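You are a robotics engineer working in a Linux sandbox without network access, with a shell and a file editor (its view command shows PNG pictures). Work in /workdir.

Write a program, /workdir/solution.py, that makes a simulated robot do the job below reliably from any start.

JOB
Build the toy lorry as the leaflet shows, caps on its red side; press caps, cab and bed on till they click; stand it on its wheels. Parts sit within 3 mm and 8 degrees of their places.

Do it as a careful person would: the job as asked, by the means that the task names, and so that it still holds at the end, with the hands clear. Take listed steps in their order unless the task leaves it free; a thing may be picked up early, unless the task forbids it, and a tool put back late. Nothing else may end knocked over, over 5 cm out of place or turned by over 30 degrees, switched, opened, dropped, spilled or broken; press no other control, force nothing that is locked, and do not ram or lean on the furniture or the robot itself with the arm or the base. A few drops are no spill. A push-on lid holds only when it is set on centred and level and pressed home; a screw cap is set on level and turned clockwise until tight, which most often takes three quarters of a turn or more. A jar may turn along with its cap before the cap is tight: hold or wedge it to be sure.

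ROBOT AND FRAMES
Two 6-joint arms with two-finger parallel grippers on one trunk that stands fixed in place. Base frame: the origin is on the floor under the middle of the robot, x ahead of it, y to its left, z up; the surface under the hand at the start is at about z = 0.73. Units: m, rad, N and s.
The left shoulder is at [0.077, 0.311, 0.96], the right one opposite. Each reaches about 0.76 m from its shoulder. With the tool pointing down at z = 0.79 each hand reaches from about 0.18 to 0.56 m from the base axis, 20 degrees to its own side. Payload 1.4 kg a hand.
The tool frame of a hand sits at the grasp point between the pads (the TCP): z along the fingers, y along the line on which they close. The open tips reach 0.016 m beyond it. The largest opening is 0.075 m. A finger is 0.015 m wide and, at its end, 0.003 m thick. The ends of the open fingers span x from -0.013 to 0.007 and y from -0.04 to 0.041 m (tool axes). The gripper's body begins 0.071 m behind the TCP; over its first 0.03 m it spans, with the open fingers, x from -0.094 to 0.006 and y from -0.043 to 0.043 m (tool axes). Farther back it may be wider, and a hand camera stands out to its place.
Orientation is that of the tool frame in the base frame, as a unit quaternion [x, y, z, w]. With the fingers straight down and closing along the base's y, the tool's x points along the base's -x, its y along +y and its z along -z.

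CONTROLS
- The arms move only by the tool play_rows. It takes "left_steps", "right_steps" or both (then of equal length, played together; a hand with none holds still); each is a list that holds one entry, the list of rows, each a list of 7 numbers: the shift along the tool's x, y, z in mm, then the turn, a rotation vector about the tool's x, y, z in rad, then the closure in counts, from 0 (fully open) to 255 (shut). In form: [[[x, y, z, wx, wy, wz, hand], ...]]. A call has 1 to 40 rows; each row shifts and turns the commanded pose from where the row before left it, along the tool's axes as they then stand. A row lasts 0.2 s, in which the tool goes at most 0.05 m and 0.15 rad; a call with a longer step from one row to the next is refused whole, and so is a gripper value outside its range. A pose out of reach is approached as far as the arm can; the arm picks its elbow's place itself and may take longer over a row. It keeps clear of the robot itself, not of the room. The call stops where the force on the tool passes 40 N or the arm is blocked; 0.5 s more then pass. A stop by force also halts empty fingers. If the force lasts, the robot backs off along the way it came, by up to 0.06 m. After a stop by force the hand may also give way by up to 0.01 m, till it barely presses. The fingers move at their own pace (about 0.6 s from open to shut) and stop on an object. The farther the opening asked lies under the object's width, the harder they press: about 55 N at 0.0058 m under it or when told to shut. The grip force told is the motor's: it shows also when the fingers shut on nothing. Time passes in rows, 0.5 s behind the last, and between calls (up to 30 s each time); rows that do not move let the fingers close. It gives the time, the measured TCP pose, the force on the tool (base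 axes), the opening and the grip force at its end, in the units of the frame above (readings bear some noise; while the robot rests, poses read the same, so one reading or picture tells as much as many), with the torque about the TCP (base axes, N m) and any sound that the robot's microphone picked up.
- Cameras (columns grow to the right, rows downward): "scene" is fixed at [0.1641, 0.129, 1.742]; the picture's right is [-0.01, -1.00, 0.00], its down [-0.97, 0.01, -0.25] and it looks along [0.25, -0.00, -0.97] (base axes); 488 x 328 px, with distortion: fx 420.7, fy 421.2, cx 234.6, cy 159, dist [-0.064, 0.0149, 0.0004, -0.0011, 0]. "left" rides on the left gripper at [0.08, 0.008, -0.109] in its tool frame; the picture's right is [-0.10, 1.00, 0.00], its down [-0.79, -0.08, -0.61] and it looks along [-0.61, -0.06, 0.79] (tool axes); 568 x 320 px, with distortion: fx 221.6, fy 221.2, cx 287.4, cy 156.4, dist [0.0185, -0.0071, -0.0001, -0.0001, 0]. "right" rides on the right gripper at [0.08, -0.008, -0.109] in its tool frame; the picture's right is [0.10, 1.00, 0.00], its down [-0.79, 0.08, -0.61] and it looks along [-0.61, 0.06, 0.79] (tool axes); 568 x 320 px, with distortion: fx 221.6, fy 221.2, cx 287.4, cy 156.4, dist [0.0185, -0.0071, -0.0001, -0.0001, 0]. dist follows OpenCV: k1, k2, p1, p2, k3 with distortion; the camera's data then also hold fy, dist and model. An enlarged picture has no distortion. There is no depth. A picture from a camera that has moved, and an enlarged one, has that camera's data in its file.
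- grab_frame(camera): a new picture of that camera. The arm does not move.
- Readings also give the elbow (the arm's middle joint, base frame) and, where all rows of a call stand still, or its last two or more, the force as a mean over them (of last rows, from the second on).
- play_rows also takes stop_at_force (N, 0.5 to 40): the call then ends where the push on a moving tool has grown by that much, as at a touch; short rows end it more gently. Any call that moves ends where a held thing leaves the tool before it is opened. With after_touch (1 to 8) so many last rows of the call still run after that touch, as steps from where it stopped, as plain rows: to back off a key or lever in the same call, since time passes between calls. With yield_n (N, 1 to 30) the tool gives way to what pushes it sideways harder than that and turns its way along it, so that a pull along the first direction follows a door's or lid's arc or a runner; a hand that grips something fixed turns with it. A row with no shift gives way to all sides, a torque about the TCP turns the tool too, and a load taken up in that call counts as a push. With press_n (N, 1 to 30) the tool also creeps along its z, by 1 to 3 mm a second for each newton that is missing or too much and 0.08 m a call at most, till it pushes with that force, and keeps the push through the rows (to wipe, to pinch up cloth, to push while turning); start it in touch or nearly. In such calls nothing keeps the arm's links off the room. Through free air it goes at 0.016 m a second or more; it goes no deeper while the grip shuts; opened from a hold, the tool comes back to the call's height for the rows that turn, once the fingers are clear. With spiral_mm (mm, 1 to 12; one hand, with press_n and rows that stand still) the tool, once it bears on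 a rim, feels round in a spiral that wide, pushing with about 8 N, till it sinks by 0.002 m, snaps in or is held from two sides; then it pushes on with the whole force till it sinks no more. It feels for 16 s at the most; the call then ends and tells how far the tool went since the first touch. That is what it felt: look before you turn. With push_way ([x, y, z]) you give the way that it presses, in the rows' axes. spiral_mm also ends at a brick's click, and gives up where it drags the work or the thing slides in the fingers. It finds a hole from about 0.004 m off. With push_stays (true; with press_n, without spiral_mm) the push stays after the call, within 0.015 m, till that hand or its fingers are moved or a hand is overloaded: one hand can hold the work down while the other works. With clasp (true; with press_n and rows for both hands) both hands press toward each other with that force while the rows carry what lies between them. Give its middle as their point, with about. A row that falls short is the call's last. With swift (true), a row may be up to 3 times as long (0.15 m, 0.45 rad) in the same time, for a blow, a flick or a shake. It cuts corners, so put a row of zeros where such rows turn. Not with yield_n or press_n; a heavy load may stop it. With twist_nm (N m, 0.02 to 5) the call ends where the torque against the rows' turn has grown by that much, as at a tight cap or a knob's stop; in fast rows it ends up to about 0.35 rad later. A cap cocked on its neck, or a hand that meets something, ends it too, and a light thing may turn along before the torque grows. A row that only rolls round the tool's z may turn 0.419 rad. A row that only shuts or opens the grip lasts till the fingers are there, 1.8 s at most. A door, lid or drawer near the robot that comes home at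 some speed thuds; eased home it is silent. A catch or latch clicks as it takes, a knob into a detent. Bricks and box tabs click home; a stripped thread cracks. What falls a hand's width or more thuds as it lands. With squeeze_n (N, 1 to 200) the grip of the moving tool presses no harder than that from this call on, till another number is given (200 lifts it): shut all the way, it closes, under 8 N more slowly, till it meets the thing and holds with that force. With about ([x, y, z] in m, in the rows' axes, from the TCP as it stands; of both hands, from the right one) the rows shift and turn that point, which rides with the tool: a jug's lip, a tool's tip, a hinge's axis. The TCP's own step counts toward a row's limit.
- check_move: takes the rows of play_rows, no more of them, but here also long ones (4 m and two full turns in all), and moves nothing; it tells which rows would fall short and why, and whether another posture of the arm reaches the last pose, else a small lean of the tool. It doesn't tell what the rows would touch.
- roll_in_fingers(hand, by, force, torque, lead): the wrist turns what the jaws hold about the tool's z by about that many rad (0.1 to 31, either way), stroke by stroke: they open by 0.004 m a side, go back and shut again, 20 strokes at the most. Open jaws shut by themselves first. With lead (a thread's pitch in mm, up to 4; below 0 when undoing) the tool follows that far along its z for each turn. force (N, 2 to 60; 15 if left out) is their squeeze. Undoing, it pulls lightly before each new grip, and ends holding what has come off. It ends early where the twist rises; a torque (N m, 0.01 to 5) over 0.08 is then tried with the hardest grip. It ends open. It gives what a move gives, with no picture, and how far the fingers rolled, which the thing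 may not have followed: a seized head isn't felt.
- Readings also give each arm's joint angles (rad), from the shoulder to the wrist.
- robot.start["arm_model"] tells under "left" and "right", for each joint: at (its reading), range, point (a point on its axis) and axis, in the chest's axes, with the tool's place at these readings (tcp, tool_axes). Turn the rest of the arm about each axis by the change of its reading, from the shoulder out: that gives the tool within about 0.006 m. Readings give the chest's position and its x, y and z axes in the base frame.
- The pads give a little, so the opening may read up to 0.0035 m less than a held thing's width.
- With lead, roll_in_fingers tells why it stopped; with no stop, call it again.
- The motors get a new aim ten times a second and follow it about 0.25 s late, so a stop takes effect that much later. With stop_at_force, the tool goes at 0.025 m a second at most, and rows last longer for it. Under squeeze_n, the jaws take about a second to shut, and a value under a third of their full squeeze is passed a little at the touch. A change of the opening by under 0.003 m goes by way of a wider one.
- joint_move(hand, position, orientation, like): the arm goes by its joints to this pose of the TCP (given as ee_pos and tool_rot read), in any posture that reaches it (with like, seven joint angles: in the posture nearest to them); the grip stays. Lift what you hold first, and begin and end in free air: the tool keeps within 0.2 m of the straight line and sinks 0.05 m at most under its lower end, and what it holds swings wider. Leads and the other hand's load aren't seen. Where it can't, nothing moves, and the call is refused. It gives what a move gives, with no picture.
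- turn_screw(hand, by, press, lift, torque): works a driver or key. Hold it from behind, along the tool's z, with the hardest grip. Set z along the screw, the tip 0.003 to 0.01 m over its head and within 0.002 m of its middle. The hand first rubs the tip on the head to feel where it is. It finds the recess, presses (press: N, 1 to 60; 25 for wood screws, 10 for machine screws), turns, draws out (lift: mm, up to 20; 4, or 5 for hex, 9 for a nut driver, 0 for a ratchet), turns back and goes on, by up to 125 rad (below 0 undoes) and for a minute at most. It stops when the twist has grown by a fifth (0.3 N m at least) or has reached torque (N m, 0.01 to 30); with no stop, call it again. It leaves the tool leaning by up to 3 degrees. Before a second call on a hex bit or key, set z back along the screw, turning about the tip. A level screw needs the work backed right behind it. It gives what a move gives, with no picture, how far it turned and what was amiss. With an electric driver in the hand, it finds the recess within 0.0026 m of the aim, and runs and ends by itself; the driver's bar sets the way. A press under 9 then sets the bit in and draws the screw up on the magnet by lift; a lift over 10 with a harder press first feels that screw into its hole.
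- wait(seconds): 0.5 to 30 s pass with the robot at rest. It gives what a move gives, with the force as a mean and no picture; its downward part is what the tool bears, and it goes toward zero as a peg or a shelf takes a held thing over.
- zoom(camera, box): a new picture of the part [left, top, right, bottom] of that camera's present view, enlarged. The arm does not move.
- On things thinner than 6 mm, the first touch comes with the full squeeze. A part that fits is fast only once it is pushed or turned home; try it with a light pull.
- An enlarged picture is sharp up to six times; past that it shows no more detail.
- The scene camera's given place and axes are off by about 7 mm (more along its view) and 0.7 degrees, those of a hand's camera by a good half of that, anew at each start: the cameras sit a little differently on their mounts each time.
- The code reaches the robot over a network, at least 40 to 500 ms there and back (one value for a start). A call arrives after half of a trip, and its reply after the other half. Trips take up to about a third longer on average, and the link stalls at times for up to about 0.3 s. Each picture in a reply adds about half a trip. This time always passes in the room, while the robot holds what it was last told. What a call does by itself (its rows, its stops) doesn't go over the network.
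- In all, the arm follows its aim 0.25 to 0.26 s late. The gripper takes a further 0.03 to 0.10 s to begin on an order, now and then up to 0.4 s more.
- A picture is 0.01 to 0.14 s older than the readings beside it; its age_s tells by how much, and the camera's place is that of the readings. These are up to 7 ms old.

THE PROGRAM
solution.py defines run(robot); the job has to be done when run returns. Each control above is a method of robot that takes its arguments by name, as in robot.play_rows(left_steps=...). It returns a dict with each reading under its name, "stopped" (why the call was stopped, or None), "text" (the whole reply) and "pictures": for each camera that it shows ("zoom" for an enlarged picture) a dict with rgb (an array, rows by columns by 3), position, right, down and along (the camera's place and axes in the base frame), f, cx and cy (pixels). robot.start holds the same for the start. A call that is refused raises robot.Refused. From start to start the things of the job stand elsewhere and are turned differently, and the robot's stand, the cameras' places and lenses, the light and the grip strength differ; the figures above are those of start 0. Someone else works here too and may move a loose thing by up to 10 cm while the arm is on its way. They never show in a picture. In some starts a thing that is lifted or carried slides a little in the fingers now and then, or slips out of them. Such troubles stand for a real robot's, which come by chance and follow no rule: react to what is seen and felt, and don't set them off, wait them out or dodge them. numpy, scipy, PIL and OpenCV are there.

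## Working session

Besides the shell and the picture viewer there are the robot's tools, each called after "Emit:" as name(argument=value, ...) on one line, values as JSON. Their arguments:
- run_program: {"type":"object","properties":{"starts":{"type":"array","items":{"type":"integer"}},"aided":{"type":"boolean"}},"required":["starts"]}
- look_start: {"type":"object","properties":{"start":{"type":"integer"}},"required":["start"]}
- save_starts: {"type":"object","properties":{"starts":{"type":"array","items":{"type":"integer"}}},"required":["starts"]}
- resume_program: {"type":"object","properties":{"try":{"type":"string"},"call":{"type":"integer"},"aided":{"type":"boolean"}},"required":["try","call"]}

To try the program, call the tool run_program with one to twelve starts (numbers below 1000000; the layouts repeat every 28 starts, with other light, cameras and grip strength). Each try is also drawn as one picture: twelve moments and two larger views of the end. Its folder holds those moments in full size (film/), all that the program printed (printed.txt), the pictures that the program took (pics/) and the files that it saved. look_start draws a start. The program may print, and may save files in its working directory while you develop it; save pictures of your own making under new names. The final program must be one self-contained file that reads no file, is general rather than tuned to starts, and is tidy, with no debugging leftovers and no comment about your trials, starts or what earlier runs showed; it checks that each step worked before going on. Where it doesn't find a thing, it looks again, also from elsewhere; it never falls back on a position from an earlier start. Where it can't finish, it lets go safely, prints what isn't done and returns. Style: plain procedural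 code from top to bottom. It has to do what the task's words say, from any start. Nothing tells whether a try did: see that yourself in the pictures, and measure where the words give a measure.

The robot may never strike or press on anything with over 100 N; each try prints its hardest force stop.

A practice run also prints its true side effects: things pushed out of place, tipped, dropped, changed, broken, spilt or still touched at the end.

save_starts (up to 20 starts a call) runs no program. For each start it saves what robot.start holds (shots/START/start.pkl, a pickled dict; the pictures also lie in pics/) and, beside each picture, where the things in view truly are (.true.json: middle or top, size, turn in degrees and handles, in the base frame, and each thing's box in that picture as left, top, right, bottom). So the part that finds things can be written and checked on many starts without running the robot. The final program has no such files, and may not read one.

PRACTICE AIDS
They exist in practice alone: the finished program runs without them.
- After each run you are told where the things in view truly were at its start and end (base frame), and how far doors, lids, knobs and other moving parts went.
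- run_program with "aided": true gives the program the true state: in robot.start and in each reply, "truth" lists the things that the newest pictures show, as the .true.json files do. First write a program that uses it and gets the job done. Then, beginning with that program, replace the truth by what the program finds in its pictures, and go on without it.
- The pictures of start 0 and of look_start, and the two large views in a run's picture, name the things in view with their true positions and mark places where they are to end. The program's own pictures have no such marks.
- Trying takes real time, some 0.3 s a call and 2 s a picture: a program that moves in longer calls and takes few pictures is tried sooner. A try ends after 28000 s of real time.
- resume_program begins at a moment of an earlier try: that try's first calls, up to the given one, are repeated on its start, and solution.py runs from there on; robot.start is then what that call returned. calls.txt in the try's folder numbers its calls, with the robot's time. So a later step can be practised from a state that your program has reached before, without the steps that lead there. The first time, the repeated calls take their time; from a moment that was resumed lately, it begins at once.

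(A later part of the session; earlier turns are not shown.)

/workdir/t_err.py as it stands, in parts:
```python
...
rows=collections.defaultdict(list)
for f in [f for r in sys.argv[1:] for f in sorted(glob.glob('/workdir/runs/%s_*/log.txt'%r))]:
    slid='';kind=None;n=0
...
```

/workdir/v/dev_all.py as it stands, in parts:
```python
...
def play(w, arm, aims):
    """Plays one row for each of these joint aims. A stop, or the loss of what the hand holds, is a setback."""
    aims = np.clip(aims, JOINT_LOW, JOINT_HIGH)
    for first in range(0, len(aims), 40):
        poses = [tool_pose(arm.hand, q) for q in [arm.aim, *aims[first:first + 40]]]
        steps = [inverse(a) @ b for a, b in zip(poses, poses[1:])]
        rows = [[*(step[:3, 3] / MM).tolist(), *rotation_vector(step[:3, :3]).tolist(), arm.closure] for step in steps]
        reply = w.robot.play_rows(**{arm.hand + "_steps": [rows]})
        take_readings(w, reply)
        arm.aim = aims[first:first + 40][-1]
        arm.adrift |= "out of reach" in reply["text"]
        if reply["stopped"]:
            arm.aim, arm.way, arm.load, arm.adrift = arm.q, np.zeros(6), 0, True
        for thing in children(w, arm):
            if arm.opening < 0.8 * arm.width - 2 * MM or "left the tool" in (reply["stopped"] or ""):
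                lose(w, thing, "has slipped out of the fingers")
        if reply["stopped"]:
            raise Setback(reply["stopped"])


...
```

```bash
cd /workdir && cat src/80_handling.py src/90_run.py
```

```text
# ---------------------------------------------------------------- taking and putting

SEARCH = np.array([0, 0, 1.5, -1.5, 3, -3]) * MM
PRESSES = (7, 11, 16, 22)
AXLE_TIPS_Z = TABLE_Z + JIG_TOP + AXLE_LENGTH
SEATED, ROLLED, SWAYED = spread(0.3, (0.5, 0.5, 0)), spread((4, 4, 0), (0, 0, 1)), spread(0, (0.4, 0.4, 0))


def stand_off(w, arm, T):
    """Travels to the pose from which the hand goes in and to which it comes back, and looks round."""
    travel(w, arm, joints_toward(arm, T))
    arm.way_back = [T]
    look_round(w, arm)


def back_out(w, arm):
    glide(w, arm, *arm.way_back)
    arm.way_back = []


def need_room(arm, scene, T, opening):
    q = joints_toward(arm, T)
    if strain(arm, q) + crowding(scene, arm, q, hand_spheres(round(opening / MM))) == np.inf:
        raise Setback("the hand has no room to go in")


def come_in(w, arm, aim, about, height):
    """Brings the tool to this height over aim(), looks at about() and gives the things seen."""
    glide(w, arm, shifted(aim(), height * UP))
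    return measure_all(w, picture(w, arm, about()))


def settle(w, arm, goal, tolerance):
    """Corrects the tool's pose until it is at the goal. The height counts half."""
    for _ in range(4):
        if norm(difference(goal, where(arm)) * (1, 1, 0.5, 0.03, 0.03, 0.04)) > tolerance:
            glide(w, arm, goal)


def take_hold(w, arm, thing, grip):
    """Shuts the fingers, which centre the thing and turn it square to them."""
    set_opening(w, arm, 0)
    if not 0.9 * grip.width - 2.5 * MM < arm.opening < grip.width + 2 * MM:
        loosen(w, thing, lying_spread(thing.kind, where(thing)) / 10)
        raise Setback(f"the fingers missed the {thing.kind}")
    hand_over(w, thing, arm)
    loosen(w, thing, spread((0.3, 10, 0.3), (10, 0.7, 10)))
    bound = [1, 3, 5]
    weight = np.diag(spread(0.2, 0.3)[bound]**-2)
    miss = difference(inverse(grip.T), thing.T)[bound]
    learn(w, np.eye(len(w.P))[rows_of(w, thing)[bound]], weight, weight @ miss)
    arm.width = grip.width


def check_on(w, arm, thing, shown=False):
    """Looks closely at a thing that is to be taken. True once it has shown; it is lost if its place is empty."""
    if thing in w.things:
        view = picture(w, arm, corners_of(thing, where(thing)))
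        if thing in measure_all(w, view):
            return True
        if (shown and thing.kind == "spacer") or not is_gone(w, view, thing, colour_masks(view)[thing.kind]):
            return shown
    lose(w, thing, "is not where it was")


def works_loose(w, arm):
    """Lifts the held thing by little steps till it is free. Where it binds, the arm goes slack and tries anew."""
    start, risen = where(arm), 0
    for _ in range(10):
        glide(w, arm, shifted(start, (risen + 7 * MM) * UP))
        if height_above(arm, start) < risen + 2.5 * MM:
            push_down(w, arm, 0)
        risen = height_above(arm, start)
        if risen > 15 * MM:
            return True
    return False


def pick(w, arm, thing, grip):
    def aim():
        return where(thing) @ grip.entry

    call_on(w, arm)
    _, stance = plan_pick(arm, thing, grip, scene_at(w, arm, thing))
    arm.failed.append(stance.T)
    thing.T = thing.T @ stance.item
    clear, far = way_out(aim(), height_of(thing))
    lift = norm(clear)
    if base_of(w, thing) is w.jig and not children(w, thing):
        lift = AXLE_TIPS_Z - corners_of(thing, where(thing))[:, 2].min()
    set_opening(w, arm, grip.opening)
    stand_off(w, arm, shifted(aim(), far))
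    shown = check_on(w, arm, thing)
    need_room(arm, scene_at(w, arm, thing), aim(), arm.opening)
    for step in [(clear + far) / 2, clear] if is_level(aim()) else [clear]:
        glide(w, arm, shifted(aim(), step))
        shown = check_on(w, arm, thing, shown)
    if not shown:
        lose(w, thing, "does not show under the fingers")
    arm.way_back.insert(0, shifted(aim(), clear))
    glide(w, arm, shifted(aim(), 5 * MM * clear / norm(clear)))
    for tolerance in (1.5 * MM, 2.2 * MM):
        check_on(w, arm, thing, shown)
        settle(w, arm, aim(), tolerance)
    if norm(difference(aim(), where(arm))[:3]) > 7 * MM:
        arm.failed += 3 * [stance.T]
        raise Setback(f"the hand does not get to the {thing.kind}")
    parent = thing.parent
    take_hold(w, arm, thing, grip)
    raised = shifted(where(arm), (lift + 15 * MM) * UP)
    if parent is not w.table and not works_loose(w, arm):
        hand_over(w, thing, parent)
        raise Setback(f"the {thing.kind} binds")
    arm.failed.pop()
    arm.way_back = [raised]
    back_out(w, arm)
    measure_all(w, picture(w, arm, corners_of(thing, where(thing))))


def height_above(arm, T):
    return where(arm)[2, 3] - T[2, 3]


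def has_clicked(w):
    return "snap" in w.heard or "click" in w.heard


def press_home(w, arm, home, rise):
    """Presses harder and harder until there is a click, as long as the part is neither on a rim nor beside its seat."""
    for force in PRESSES:
        if has_clicked(w):
            break
        push_down(w, arm, force)
        if not -3 * MM < height_above(arm, home) < rise - 3.5 * MM:
            break
    push_down(w, arm, 0)
    return has_clicked(w)


def need_lorry(w, place, seen):
    """The lorry rolls easily: where it is along its length shows by the parts on its chassis."""
    if place.parent.kind == "chassis" and not any(thing.parent is place.parent for thing in seen):
        lose(w, place.parent, "is not where it stood")


def enter(w, arm, aim, about, place, seen):
    """Lowers the held part onto the axle or the pegs. If it bears on their ends, tries again close by."""
    for offset in SEARCH:
        need_lorry(w, place, seen + come_in(w, arm, aim, about, place.rise + 22 * MM))
        seen = [thing for height in (11, 5) for thing in come_in(w, arm, aim, about, place.rise + height * MM)]
        if children(w, arm)[0] not in seen:
            continue
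        sight = camera_pose(arm)[:3, 2] * (1, 1, 0)
        least_sure = 2 * where(w.jig)[:3, 0] if place.kind == "chassis" else sight / norm(sight)
        goal = shifted(aim(), offset * least_sure)
        settle(w, arm, shifted(goal, (place.rise + 4 * MM) * UP), 1.2 * MM)
        glide(w, arm, *[shifted(goal, (place.rise - depth * MM) * UP) for depth in (-1, 10.5)])
        if place.clicks:
            is_on = press_home(w, arm, goal, place.rise)
        else:
            if height_above(arm, goal) < place.rise - 2.5 * MM:
                glide(w, arm, shifted(goal, (place.rise - 17 * MM) * UP))
            is_on = height_above(arm, goal) < place.rise - 7 * MM
        for thing in [place.parent] if place.parent.kind != "jig" else w.axles:
            loosen(w, thing, ROLLED if thing.kind == "chassis" else SWAYED)
        if is_on:
            return
        seen = come_in(w, arm, aim, about, place.rise + LOOK_HEIGHT) if place.parent.kind == "chassis" else []
    raise Setback(f"the {place.kind} does not go on")


def sweep(w, arm, aim, about, place):
    """Lowers the held chassis beside a far part, sweeps that along and lays the chassis down again."""
    thing = place.parent
    for height in (place.rise, 0):
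        check_on(w, arm, thing)
        come_in(w, arm, aim, about, height)
    goal, way = aim(), sweep_from(where(children(w, arm)[0]), spot_under(thing))
    settle(w, arm, goal, 1.5 * MM)
    moved = way * (1 - SWEEP_GAP / SWEEP)
    thing.T = shifted(thing.T, moved)
    loosen(w, thing, lying_spread(thing.kind, thing.T) / 5)
    arm.way_back = [shifted(goal, moved + height * UP) for height in (0, place.rise + LOOK_HEIGHT)]
    glide(w, arm, shifted(goal, way))
    back_out(w, arm)
    look_round(w, arm, surroundings(corners_of(thing, where(thing)), SWEEP))
    arm.failed.pop()
    free_hand(w)


def put(w, arm, thing, place):
    def aim():
        return where(place.parent) @ stance.item @ inverse(thing.T)

    def about():
        return np.vstack([corners_of(thing, T) for T in (where(thing), where(place.parent) @ stance.item)])

    base, opening = base_of(w, place.parent), wide_enough(arm.width, RELEASE_OPENING)
    held = Record(T=inverse(thing.T), width=arm.width)
    _, stance = plan_put(arm, place, held, obstacles(w, arm, ROOM_TO_WORK, [base]), 12 * MM * (base is w.table))
    if stance is None:
        raise Setback(f"the {thing.kind} lies badly in the fingers")
    arm.failed.append(stance.T)
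    stand_off(w, arm, shifted(aim(), (place.rise + LOOK_HEIGHT) * UP))
    seen = measure_all(w, picture(w, arm, about()))
    need_room(arm, obstacles(w, arm, ROOM_TO_WORK, [base]), shifted(aim(), stance.low * UP), opening)
    if base.kind in ROUND:
        return sweep(w, arm, aim, about, place)
    if base is w.table:
        for height in (22 * MM, 0):
            come_in(w, arm, aim, about, place.rise + height)
        glide(w, arm, shifted(aim(), -4 * MM * UP))
    else:
        w.heard, w.brought = "", stance.item
        enter(w, arm, aim, about, place, seen)
        if not place.clicks:
            glide(w, arm, shifted(aim(), stance.low * UP))
    seat(w, thing, place.parent, stance.item, spread((4, 4, 0.3), (0.3, 0.3, 3)) if base is w.table else SEATED)
    push_down(w, arm, 0)
    rise = max(place.rise - stance.low, height_of(thing))
    arm.way_back = [shifted(where(arm), step) for step in way_out(where(arm), rise)]
    set_opening(w, arm, opening)
    back_out(w, arm)
    arm.failed.pop()


def free_hand(w):
    """After a setback: takes the hand back out the way it came, and puts what it holds on the table."""
    arm = w.busy
    if arm.way_back:
        push_down(w, arm, 0)
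        if not children(w, arm):
            set_opening(w, arm, wide_enough(arm.opening, RELEASE_OPENING))
        back_out(w, arm)
    for thing in children(w, arm):
        w.brought = None
        spots = [(cost + 10 * (1 - T[2, 2]), T)
                 for around in STOPS for cost, T in free_spots(w, thing, w.rests[thing.kind], around)]
        put(w, arm, thing, place_on_table(w, thing, spots))


# ---------------------------------------------------------------- the steps of the leaflet

STACK = (("wheel", 0), ("spacer", 14), ("chassis", 28), ("spacer", 72), ("wheel", 86), ("cap", 101.5))
STANDING = pose((0, 0, 15.5 * MM))
ATTEMPTS, MOST_MOVES = 8, 6


def carry_out(w, move):
    pick(w, move.arm, move.thing, move.grip)
    put(w, move.arm, move.thing, move.place)


def move_nearer(w, thing):
    """The next move that makes a part easier to take when the stack is built. None if there is no need or no way."""
    later = functools.partial(cost_when_built, w, thing)
    is_far = distance_from_arms(spot_under(thing)) > REACH
    if later() < EASY and not is_far:
        return None
    move = next_move(w, [thing], functools.partial(plan_stop, w, thing, w.rests[thing.kind][:1], later))
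    if is_far and move.cost > EASY / 2:
        chassis = find(w, "chassis")[0]
        sweeping = plan_route(w, [chassis], place_for_sweeping(w, chassis, thing), [])
        move = sweeping if sweeping.cost < np.inf else move
    return move if move.cost < np.inf else None


def bring_near(w):
    """Parts that are out of reach, or will be as the stack grows, are first laid where they are easy to take."""
    for kind, count in PARTS.items():
        search(w, kind, count)
    parts = loose(w, "wheel") + loose(w, "spacer") + loose(w, "cap")
    for thing in sorted(parts, key=lambda thing: distance_from_arms(spot_under(thing))):
        for _ in range(MOST_MOVES):
            if thing not in w.things:
                raise Setback(f"a {thing.kind} is not where it was")
            move = is_sure(thing) and move_nearer(w, thing)
            if not move:
                break
            carry_out(w, move)


def parts_left(w, kind):
    return PARTS[kind] - sum(thing.kind == kind and thing.parent is not w.table for thing in w.things)


def turns_up_loose(w, kind):
    """Whether more parts of the kind lie on the table than should be left."""
    search(w, kind, parts_left(w, kind) + 1)
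    return sum(map(is_sure, loose(w, kind))) > parts_left(w, kind)


def part_at(w, place):
    """The part that is where one was last brought to this place, or near there. None if there is none."""
    if w.brought is None:
        return None
    there = [thing for thing in children(w, place.parent)
             if thing.kind == place.kind and norm(thing.T[:3, 3] - w.brought[:3, 3]) < 30 * MM]
    thing = there[0] if there else add_thing(w, place.kind, place.parent, w.brought, SEATED)
    if place.clicks and has_clicked(w):
        measure_all(w, picture(w, w.busy, corners_of(thing, where(thing))))
        return thing
    for doubt in (spread(0, 0), spread((7, 7, 10), (4, 4, 0))):
        loosen(w, thing, doubt)
        if look_for(w, thing):
            return thing
    if there:
        seat(w, thing, place.parent, w.brought, SEATED)
        if not turns_up_loose(w, place.kind):
            return thing
    drop_thing(w, thing)
    w.brought = None
    return None


def fit_part(w, place):
    """Brings a part to the place, with such moves before as that takes, and checks that it is home."""
    for _ in range(MOST_MOVES):
        there = part_at(w, place)
        if there and (has_clicked(w) if place.clicks else norm(there.T[:3, 3] - w.brought[:3, 3]) < 3.5 * MM):
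            return
        things = [there] if there else find(w, place.kind)
        move = next_move(w, things, functools.partial(plan_route, w, things, place))
        if move.cost == np.inf:
            for thing in loose(w, place.kind):
                thing.seen = 0
            search(w, place.kind, parts_left(w, place.kind))
            raise Setback(f"no hand can bring a {place.kind} to its place")
        carry_out(w, move)
    raise Setback(f"the {place.kind} does not get home")


def fit_on_axle(w, kind, number, height):
    fit_part(w, place_on_axle(kind, w.axles[number], height))


def fit_chassis(w, height):
    fit_part(w, place_for_chassis(w.jig, height))
    w.stacked = w.brought


def model_lorry(w, chassis):
    """From now on the wheels and caps go with the chassis, which hangs in the play of their bores when it stands."""
    for thing in [thing for thing in w.things if thing.kind in ROUND or thing.parent is chassis]:
        if thing in w.things:
            drop_thing(w, thing)
    play = spread((0.4, 1.2, 0.3 if is_standing(w, chassis) else 3), (1.5, 0, 1.5))
    for x, (kind, height) in itertools.product((-AXLE_X, AXLE_X), STACK):
        if kind != "chassis":
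            hang = (1.5 if kind == "wheel" else 0.5) * MM
            add_thing(w, kind, chassis, pose((x, (50 - height) * MM, AXLE_HEIGHT + hang), turn_x(np.pi / 2)), play)
    for kind in w.on_deck:
        add_thing(w, kind, chassis, place_on_deck(kind, chassis).poses[0][1], SEATED)
    w.rests["chassis"] = [STANDING]


def is_standing(w, chassis):
    return chassis.parent is w.table and chassis.T[2, 2] > 0.98


def shows_as_lorry(w, chassis):
    """Whether the chassis shows where it should be, and a wheel with it."""
    model_lorry(w, chassis)
    return look_for(w, chassis) and any(part.seen for part in children(w, chassis) if part.kind == "wheel")


def find_lorry(w):
    """The lorry's chassis: where it is known to be, else on the jig, else somewhere on the table."""
    for thing in w.things:
        if thing.kind == "chassis" and children(w, thing):
            return thing
    on_jig = [thing for thing in children(w, w.jig) if thing.kind == "chassis"]
    chassis = on_jig[0] if on_jig else add_thing(w, "chassis", w.jig, w.stacked, spread(1, 0.5))
    while not shows_as_lorry(w, chassis):
        drop_thing(w, chassis)
        if chassis.parent is w.table:
            raise Setback("the lorry is not to be seen")
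        chassis = find(w, "chassis")[0]
    return chassis


def stand_lorry(w):
    """Stands the lorry on its wheels, if it isn't, where the cab and the bed are easy to bring. Gives its chassis."""
    def cost_of_deck():
        return sum(min(plan_move(w, thing, place_on_deck(kind, chassis)).cost, HARD) / 4
                   for kind in ("cab", "bed") for thing in loose(w, kind)[:1])

    chassis = find_lorry(w)
    if not is_standing(w, chassis):
        move = next_move(w, [chassis], functools.partial(plan_stop, w, chassis, [STANDING], cost_of_deck))
        if move.cost == np.inf:
            raise Setback("no hand can lift the lorry")
        carry_out(w, move)
        if move.thing is not chassis:
            return stand_lorry(w)
        if not shows_as_lorry(w, chassis):
            lose(w, chassis, "does not stand where it was put")
    return chassis


def fit_on_deck(w, kind):
    fit_part(w, place_on_deck(kind, stand_lorry(w)))
    w.on_deck.append(kind)


def clear_hands(w):
    for arm in w.arms.values():
        park(w, arm)


def leaflet_steps():
    steps = [("find the jig and the parts", survey), ("bring the far parts near", bring_near)]
    for layer, (kind, height) in enumerate(STACK, 1):
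        if kind == "chassis":
            steps.append(("put the chassis on the axles", fit_chassis, height * MM))
        else:
            steps += [(f"put a {kind} on axle {number + 1} (layer {layer})", fit_on_axle, kind, number, height * MM)
                      for number in (0, 1)]
    steps.append(("stand the lorry on its wheels", stand_lorry))
    return steps + [(f"press the {kind} on", fit_on_deck, kind) for kind in ("cab", "bed")]


def persist(w, step, *details):
    """Does a step. After a setback it frees the hand and tries again."""
    w.brought, w.heard = None, ""
    for arm in w.arms.values():
        arm.failed = []
    for _ in range(ATTEMPTS):
        try:
            free_hand(w)
            step(w, *details)
            return True
        except Exception as trouble:
            print(f"Setback: {trouble}.")
    return False


def new_world(robot):
    w = Record(robot=robot, things=[], arms={}, heard="", on_deck=[], last_seen={},
               rests={kind: [resting(kind, np.eye(3))] for kind in [*PARTS, "jig"]})
    at_rest = robot.wait(seconds=2)
    for number, hand in enumerate(HANDS):
        lens, tool = robot.grab_frame(camera=hand)["pictures"][hand], reading_pose(at_rest, hand)
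        q = joint_angles(hand, tool)
        w.busy = w.arms[hand] = Record(
            kind="arm", hand=hand, x=np.zeros(PER_ARM), rows=PER_ARM * number + np.arange(PER_ARM), q=q, aim=q,
            way=np.zeros(6), load=0, adrift=False, way_back=[], closure=0, lens=lens, gains=np.ones(3),
            mount=inverse(tool) @ picture_pose(lens))
    start_filter(w)
    take_readings(w, at_rest)
    w.table = add_thing(w, "table", None, pose((0, 0, TABLE_Z)), spread(0, 0))
    add_thing(w, "stand", None, np.eye(4), spread(0, 0))
    return w


def run(robot):
    w, steps = new_world(robot), leaflet_steps()
    while steps and persist(w, *steps[0][1:]):
        steps.pop(0)
    if not persist(w, clear_hands):
        steps.append(("take the hands clear",))
    if steps:
        print("Not done: " + "; ".join(step[0] for step in steps) + ".")
    else:
        print("The lorry is built and stands on its wheels.")
```

```bash
cd /workdir && cat src/dev.py; cat build.py; cat t_replay.py; cat v/ed.py
```

```text
import pickle, time, sys, traceback, types
np.set_printoptions(precision=1, suppress=True, linewidth=200)
NAMES={'toy wheel':'wheel','short spacer':'spacer','red cap':'cap','lorry chassis':'chassis','lorry cab':'cab','load bed':'bed','steel axle':'axle'}
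DEV=Record(calls=0,truth=[],t=0,log=open('log.txt','w'),texts=open('texts.txt','w'),shots=True,seen='',place=None,step=0)
sys.modules['rec']=types.ModuleType('rec'); sys.modules['rec'].Record=Record; Record.__module__='rec'
def upgrade(w):
    if len(w.arms['left'].x)==24:
        ix=np.r_[0:24,27:51,54:len(w.P)+6]; P=np.zeros((len(w.P)+6,)*2); P[np.ix_(ix,ix)]=w.P; w.P=P
        for k,a in enumerate(w.arms.values()): a.x=np.r_[a.x,0,0,0]; a.rows=27*k+np.arange(27)
    for t in w.things:
        if t.kind=='stand': t.shapes=SHAPES['stand']
    return w
def restore(robot,path):
    DEV.calls,DEV.step,w=pickle.load(open(path,'rb')); upgrade(w); w.robot=Spy(robot); [a.__dict__.setdefault('load',0) for a in w.arms.values()]; w.__dict__.setdefault('stacked',([t.T for t in w.things if t.kind=='chassis']+[None])[0]); return w
def say(*a):
    print('%4d %5.0f'%(DEV.calls,DEV.t),*a,file=DEV.log,flush=True)
class Spy:
    def __init__(s,robot): s.r=robot; s.start=robot.start; s.Refused=robot.Refused
    def __getattr__(s,name):
        def call(**k):
            DEV.calls+=1
            if DEV.calls>1250: raise TooLong()
            r=getattr(s.r,name)(**k); DEV.t=r.get('t',DEV.t)
            if r.get('truth'): DEV.truth=r['truth']
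            if name!='zoom': print(DEV.calls,name,{a:b for a,b in k.items() if 'steps' not in a},r['text'],file=DEV.texts,flush=True)
            if r.get('stopped'): say('STOPPED',r['stopped'])
            for l in r['text'].splitlines():
                if l.startswith('heard'): say('HEARD',l)
            return r
        return call
def true_of(t):
    c=where(t)@np.r_[0,0,0.051 if t.kind=='axle' else 0.0125 if t.kind=='chassis' else HEIGHT[t.kind]/2,1]
    L=[x for x in DEV.truth if NAMES.get(x['name'])==t.kind]
    if not L: return None,c[:3]
    return min(L,key=lambda x:norm(np.array(x['centre'])-c[:3])),c[:3]
def wrap(name,before=None,after=None):
    f=globals()[name]
    def g(*a,**k):
        if before: before(*a,**k)
        r=f(*a,**k)
        if after: after(r,*a,**k)
        return r
    globals()[name]=g
def dump(w,name):
    r=w.robot; w.robot=None
    pickle.dump((DEV.calls,DEV.step,w),open(name,'wb')); w.robot=r
def overlay(w,view):
    im=np.clip(255*(np.clip(view.rgb[:,:,::-1],0,255)/255)**0.7,0,255).astype(np.uint8).copy(); C=camera_pose(view.arm)
    for t in w.things:
        if t.kind in PLAINEST_FIRST and t.shapes:
            p,n,k,sh=outline(view,t,inverse(C)@where(t),solids_in_view(w,view,t))
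            for u in pixels(view,p): cv2.circle(im,tuple(int(x) for x in np.rint(u)),1,(0,255,0),-1)
    cv2.imwrite('o%04d.jpg'%view.call,im,[cv2.IMWRITE_JPEG_QUALITY,85])
def _pic(v,w,arm,about=None): v.call=DEV.calls
wrap('picture',after=_pic)
def _fit(r,w,view,thing,*a,**k): thing.last=r and tuple(round(float(x),2) for x in (r.support,r.surprise,r.share))
wrap('fit',after=_fit)
def _ma(r,w,view):
    if DEV.shots and hasattr(w,'jig'): overlay(w,view)
    DEV.seen=' '.join('%s%s%.2f/%.1f'%(t.kind[:3],'+' if t in r else '-',*t.last[:2]) for t in w.things if getattr(t,'last',None) and (t.last[2]>0.3 or t in r))
wrap('measure_all',after=_ma)
def relerr(w,arm):
    s=''
    for t in children(w,arm):
        P=DEV.place
        if P is None or P.parent is w.table or P.parent.parent is w.table and P.parent.kind in ROUND: continue
        o=P.parent if P.parent.kind!='jig' else w.axles[0]
        (a,ca),(b,cb)=true_of(t),true_of(o)
        if a and b:
            R=turn_z(b['yaw']*DEG-yaw_of(where(o))) if o.kind=='chassis' else np.eye(3)
            s+=' err%s tilt%s/%s'%((R@(ca-cb)-(np.array(a['centre'])-b['centre']))/MM,a['tilt'],b['tilt'])
    return s
def _ci(r,w,arm,aim,about,height):
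    miss=difference(shifted(aim(),height*UP),where(arm))
    say(' in h%.0f miss'%(height/MM),miss[:3]/MM,relerr(w,arm),'|',DEV.seen)
wrap('come_in',after=_ci)
def _co(r,w,arm,thing,*a): say(' check',r,'tool z %.0f'%((where(arm)[2,3]-TABLE_Z)/MM),'|',DEV.seen)
wrap('check_on',after=_co)
def _an(r,w,view,thing,found):
    if r is not found: say('NUDGED',thing.kind,difference(r.pose,where(thing))/np.r_[[MM]*3,[DEG]*3],'%.2f/%.1f -> %.2f/%.1f'%(found.support,found.surprise,r.support,r.surprise))
wrap('after_nudge',after=_an)
def _st0(w,arm,goal,tol): DEV.c0=DEV.calls
def _st(r,w,arm,goal,tol): say(' settled',DEV.calls-DEV.c0,difference(goal,where(arm))[:3]/MM)
wrap('settle',_st0,_st)
def _ha(r,arm,T): say(' height %.1f of %.1f'%(r/MM,DEV.place.rise/MM if DEV.place else 0),'side',(where(arm)-T)[:2,3]/MM,'turn',difference(where(arm),T)[3:]/DEG,'F',arm.force)
wrap('height_above',after=_ha)
def _pd(r,w,arm,force):
    P=DEV.place; t=children(w,arm)
    say(' push',force,'F',arm.force,'at',(inverse(where(P.parent))@where(t[0]))[:3,3]/MM if P and t else '')
wrap('push_down',after=_pd)
def _pick(w,arm,thing,grip): DEV.place=None; say('PICK',thing.kind,arm.hand,where(thing)[:3,3]*1000,'up',where(thing)[2,:3],'dir',thing.direction,'gripcost %.1f w%.0f'%(grip.cost,grip.width/MM))
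def _picked(r,w,arm,thing,grip): say(' held',arm.opening/MM,difference(thing.T,inverse(grip.T))[:3]/MM,difference(thing.T,inverse(grip.T))[3:]/DEG,thing.last)
wrap('pick',_pick,_picked)
def _so(r,w,arm,T): say(' at lean %.0f q'%(np.arccos(-T[2,2])/DEG),(arm.q/DEG).round(),'|',DEV.seen)
wrap('stand_off',after=_so)
def _put(w,arm,thing,place,*a): DEV.place=place; say('PUT',thing.kind,'on',place.parent.kind)
wrap('put',_put)
def _lf(r,w,thing): say(' look_for',thing.kind,r,thing.T[:3,3]/MM,DEV.seen)
wrap('look_for',after=_lf)
def table_list(w): return ' '.join('%s%d(%.0f,%.0f%s)'%(t.kind[:3],t.seen,*(t.T[:2,3]*1000),'' if t.T[2,2]>0.9 else ' up%s'%t.T[2,:3].round()) for t in children(w,w.table))
def _se0(w,kind,count): DEV.c1=DEV.calls
def _se(r,w,kind,count):
    if DEV.calls>DEV.c1: say('SEARCHED',kind,count,'calls',DEV.calls-DEV.c1,table_list(w))
wrap('search',_se0,_se)
def _ie(r,w,view):
    if not r: say('UNEXPECTED view')
wrap('is_as_expected',after=_ie)
def _sv(r,w): say('SURVEY',table_list(w))
wrap('survey',after=_sv)
def _nm0(*a): DEV.cpu=time.process_time()
def _nm(r,*a): say('MOVE cost %.1f'%r.cost,(r.thing.kind,r.place.parent.kind) if r.cost<np.inf else '','cpu %.0f'%(time.process_time()-DEV.cpu))
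wrap('next_move',_nm0,_nm)
def _as(r,w,view,thing,found,deg):
    if r is not found: say('SLID',thing.kind,difference(inverse(where(view.arm))@r.pose,thing.T)/np.r_[[MM]*3,[DEG]*3],'%.2f/%.1f -> %.2f/%.1f'%(found.support,found.surprise,r.support,r.surprise))
wrap('after_slide',after=_as)
def _ash(r,w,view,thing,found):
    if r is not found: say('SHOVED',thing.kind,(inverse(where(thing))@r.pose)[:3,3]/MM,'%.2f/%.1f -> %.2f/%.1f'%(found.support,found.surprise,r.support,r.surprise))
wrap('after_shove',after=_ash)
def _ti(r,w,view,kind,starts,unseen):
    if r and hasattr(w,'bench'): say('NOTICED',kind,r.T[:3,3]/MM,r.T[2,:3],r.seen,r.last)
wrap('take_in',after=_ti)
_persist=persist
def persist(w,step,*d):
    def guarded(w,*d):
        try: return step(w,*d)
        except (Setback,w.robot.Refused): raise
        except Exception: say('CRASH',traceback.format_exc()); raise TooLong()
    return _persist(w,guarded,*d)
def _fh0(f):
    def g(w):
        try: return f(w)
        except (Setback,w.robot.Refused): raise
        except Exception: say('CRASH',traceback.format_exc()); raise TooLong()
    return g
free_hand=_fh0(free_hand)
class TooLong(BaseException): pass
def _ps(w,step,*d): say('STEP',DEV.step,step.__name__,*d,'cpu %.0f'%time.process_time()); dump(w,'w%04d.pkl'%DEV.calls); DEV.step+=1
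wrap('persist',_ps)
def _sb(self,*a): Exception.__init__(self,*a); say('SETBACK',*a)
Setback.__init__=_sb
DEV.mv=open('moves.txt','w')
def _pl0(w,arm,aims): DEV.q0,DEV.a0=arm.q.copy(),arm.aim.copy()
def _pl(r,w,arm,aims): print(DEV.calls,int(arm.hand=='left'),len(aims),len(children(w,arm)),*np.r_[DEV.q0,DEV.a0,aims[max(len(aims)-2,0)],arm.aim,arm.q,arm.force].round(5),file=DEV.mv,flush=True)
wrap('play',_pl0,_pl)
_run,_new_world,_steps=run,new_world,leaflet_steps
def run(robot):
    global new_world,leaflet_steps
    if RESUME:
        w=restore(robot,'/workdir/runs/'+RESUME); new_world=lambda r:w; leaflet_steps=lambda first=DEV.step:_steps()[first:]
    try: _run(Spy(robot))
    except TooLong: say('GAVE UP')
RESUME=None
import glob,sys
src=''.join(open(f).read() for f in sorted(glob.glob('/workdir/src/[0-9]*.py')))
open('/workdir/core.py','w').write(src)
if len(sys.argv)>1 and sys.argv[1]=='final': open('/workdir/solution.py','w').write(src)
elif len(sys.argv)>1: open('/workdir/solution.py','w').write(src+'\n\n'+open('/workdir/src/dev.py').read()+'\n'+''.join(a+'\n' for a in sys.argv[2:]))
"""replay(run_dir, upto_call): restores the last dumped state before that call and replays the recorded replies."""
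import sys,os,re,json,glob,ast,types,pickle
os.makedirs('/workdir/v/rp',exist_ok=True); os.chdir('/workdir/v/rp')
src=open(os.environ.get('CORE','/workdir/core.py')).read()+'\n'+open(os.environ.get('DEVF','/workdir/src/dev.py')).read()
exec(compile(src,'/workdir/v/dev_all.py','exec'),globals()); open('/workdir/v/dev_all.py','w').write(src)
sys.path.insert(0,'/workdir'); from mont import mont
class Stop(BaseException): pass
class Replay:
    start=None
    class Refused(Exception): pass
    def __init__(s,d,upto):
        s.d=d; s.upto=upto; s.T={}
        for m in re.finditer(r'^(\d+) (\w+) (\{.*?\}) (.*?)(?=^\d+ \w+ \{|\Z)',open(d+'/texts.txt').read(),re.S|re.M): s.T[int(m[1])]=(m[2],m[4])
        s.names={int(l.split()[0]):l.split()[3] for l in open(d+'/calls.txt')}
        fs=sorted([f[:-5] for f in glob.glob(d+'/pics/*.json') if '/000_' not in f and 'true' not in f],key=lambda f:int(f.split('/')[-1].split('_')[0]))
        s.pics=dict(zip([n for n in sorted(s.names) if s.names[n] in('zoom','grab_frame')],fs))
    def __getattr__(s,name):
        def call(**k):
            n=DEV.calls
            if n>s.upto: raise Stop()
            if s.names[n]!=name: print('DIVERGED at',n,name,s.names[n]); raise Stop()
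            if name in('zoom','grab_frame'):
                cam='zoom' if name=='zoom' else k['camera']; f=s.pics[n]
                j=json.load(open(f+'.json')); j['rgb']=cv2.imread(f+'.png')[:,:,::-1]
                return dict(text='',stopped=None,pictures={cam:j})
            text=s.T[n][1]; r=dict(text=text,stopped=None)
            for l in text.splitlines():
                if l.startswith('stopped'): r['stopped']=l
                elif ': ' in l:
                    a,b=l.split(': ',1)
                    try: r[a]=ast.literal_eval(b)
                    except Exception: pass
            return r
        return call
LAST=Record()
def _keep(v,w,arm,about=None): LAST.view=v; LAST.w=w; LAST.before=pickle.dumps((v,Record(**{**w.__dict__,'robot':None}))); 
wrap('picture',after=_keep)
def state_at(run,call,quiet=True):
    """(view, w) as they were right after picture `call` was taken."""
    d='/workdir/runs/'+run; fs=[f for f in sorted(glob.glob(d+'/w*.pkl')) if int(f[-8:-4])<call]
    if not quiet: DEV.log=sys.stdout
    w=restore(Replay(d,call),fs[-1])
    try:
        for st in _steps()[DEV.step:]: persist(w,*st[1:])
    except Stop: pass
    return pickle.loads(LAST.before)
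def show(w,view,name,fits=()):
    im=np.clip(255*(np.clip(view.rgb[:,:,::-1],0,255)/255)**0.7,0,255).astype(np.uint8).copy(); C=camera_pose(view.arm)
    for t,T,col in [(t,where(t),(0,255,0)) for t in w.things if t.kind in PLAINEST_FIRST]+[(t,T,(255,0,255)) for t,T in fits]:
        p,n,k,sh=outline(view,t,inverse(C)@T,solids_in_view(w,view,t))
        for u in pixels(view,p): cv2.circle(im,tuple(int(x) for x in np.rint(u)),1,col,-1)
    cv2.imwrite('/workdir/v/'+name,im)
def brief(f): return f and 'sup %.2f sur %.1f share %.2f n %d con %.2f'%(f.support,f.surprise,f.share,f.count,f.contrast)
def state(run,call):
    return upgrade(pickle.load(open('/workdir/runs/%s/w%04d.pkl'%(run,call),'rb'))[2])
def why(w,thing,top=6):
    rows=[]
    for arm in w.arms.values():
        sc=scene_at(w,arm,thing)
        for g in grips(thing):
            for turn in symmetries(thing.kind):
                T0=where(thing)
                if T0[2,:3]@turn[:3,:3]@T0[2,:3]<0.97: continue
                T=T0@turn@g.T; res=[]
                on=hand_spheres(round(wide_enough(g.width,SPARE_OPENING)/MM))
                for h in [0*UP,*way_out(T,height_of(thing))]:
                    Th=shifted(T,h); q=joint_angles(arm.hand,Th); room=np.minimum(q-JOINT_LOW,JOINT_HIGH-q)-[0,0,0,0,.12,0]
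                    fr=freedom(sc,arm_spheres(arm.hand,q,on)); res.append((room.min()-9*(q[2]<0.25),room.argmin(),fr.min(),fr.argmin(),q))
                bad=sum(max(0.03-r[0],0)*10+max(0.35-r[2],0)*0.3 for r in res)
                rows.append((bad,arm.hand,g.cost,g.width,np.round(T[:3,2],2).tolist(),np.round(T[:2,0],1).tolist(),[(round(float(r[0]),2),int(r[1]),round(float(r[2]),2),sc.poses[r[3]][:3,3].round(2).tolist()) for r in res]))
    for r in sorted(rows,key=lambda r:r[0])[:top]: print('%.2f %s c%.0f w%.3f'%r[:4],*r[4:])
def got(run,call): return pickle.load(open('/workdir/v/st/%s_%s.pkl'%(run,call),'rb'))
import sys
def edit(name,*pairs):
    p='/workdir/src/'+name; s=open(p).read()
    for a,b in zip(pairs[::2],pairs[1::2]):
        assert s.count(a)==1,(name,s.count(a),a)
        s=s.replace(a,b)
    open(p,'w').write(s)
def swap(name,start,end,new):
    """Replaces from the line that begins with start up to (not including) the one that begins with end."""
    p='/workdir/src/'+name; s=open(p).read()
    assert s.count('\n'+start)==1,(start,s.count('\n'+start))
    i=s.index('\n'+start)+1; j=s.index('\n'+end,i)+1 if end else len(s)
    open(p,'w').write(s[:i]+new+s[j:])
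```

```bash
cd /workdir && cp -r src src_bak8 && grep -H "slipped out" runs/*/log.txt | sed 's/runs\///; s/\/log.txt//' | awk '{print $1,$2,$3,$6}' | column -c 200; ls runs | wc -l; grep -l "The lorry is built" runs/*/printed.txt | wc -l
```

```text
109
35bash: column: command not found
```

```bash
cd /workdir && ls runs/038_start43 | grep -v '^o0\|^o1\|^w0\|^w1' ; ls v | head -100 | column -c 200
```

```text
calls.txt
film
film.png
log.txt
moves.txt
pics
printed.txt
solution.py
texts.txt
```

```bash
cd /workdir && grep -H "slipped out" runs/*/log.txt | sed 's/runs\///; s/\/log.txt//; s/has slipped out of the fingers//; s/SETBACK the//' | tr '\n' ';'; echo; ls runs | tr '\n' ' '
```

```text
020_start9: 749   927  cab ;021_start10: 207   242  chassis ;021_start2: 194   260  chassis ;026_start12: 285   324  chassis ;028_start18: 497   762  chassis ;030_start18: 560   874  bed ;035_start15: 380   556  cap ;035_start24: 719  1026  cab ;038_start23: 238   388  chassis ;
002_start1 003_start4 004_start4 005_start12 005_start4 005_start5 006_start4 007_start4 008_start1 008_start4 009_start5 010_start0 010_start1 010_start2 010_start3 010_start4 010_start5 011_start0 011_start11 011_start8 012_start0 013_start1 013_start10 013_start11 013_start13 013_start2 013_start3 013_start5 013_start6 013_start7 013_start8 014_start0 015_start0 016_start0 017_start4 017_start9 018_start9 019_start1 020_start0 020_start4 020_start9 021_start1 021_start10 021_start2 021_start5 021_start6 021_start7 022_start1 022_start11 022_start12 022_start13 022_start2 022_start3 022_start5 022_start6 022_start7 022_start8 023_start1 023_start11 023_start12 023_start13 023_start37 023_start5 023_start6 023_start8 024_start8 025_start8 026_start1 026_start11 026_start12 026_start13 026_start37 026_start5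 026_start6 027_start13 027_start14 028_start15 028_start16 028_start17 028_start18 028_start19 028_start20 029_start15 030_start18 031_start21 031_start22 031_start23 031_start24 031_start25 031_start26 031_start27 032_start23 034_start24 034_start3 035_start15 035_start23 035_start24 035_start29 035_start41 036_start23 037_start48 038_start20 038_start23 038_start24 038_start36 038_start39 038_start41 038_start43 038_start46 
```

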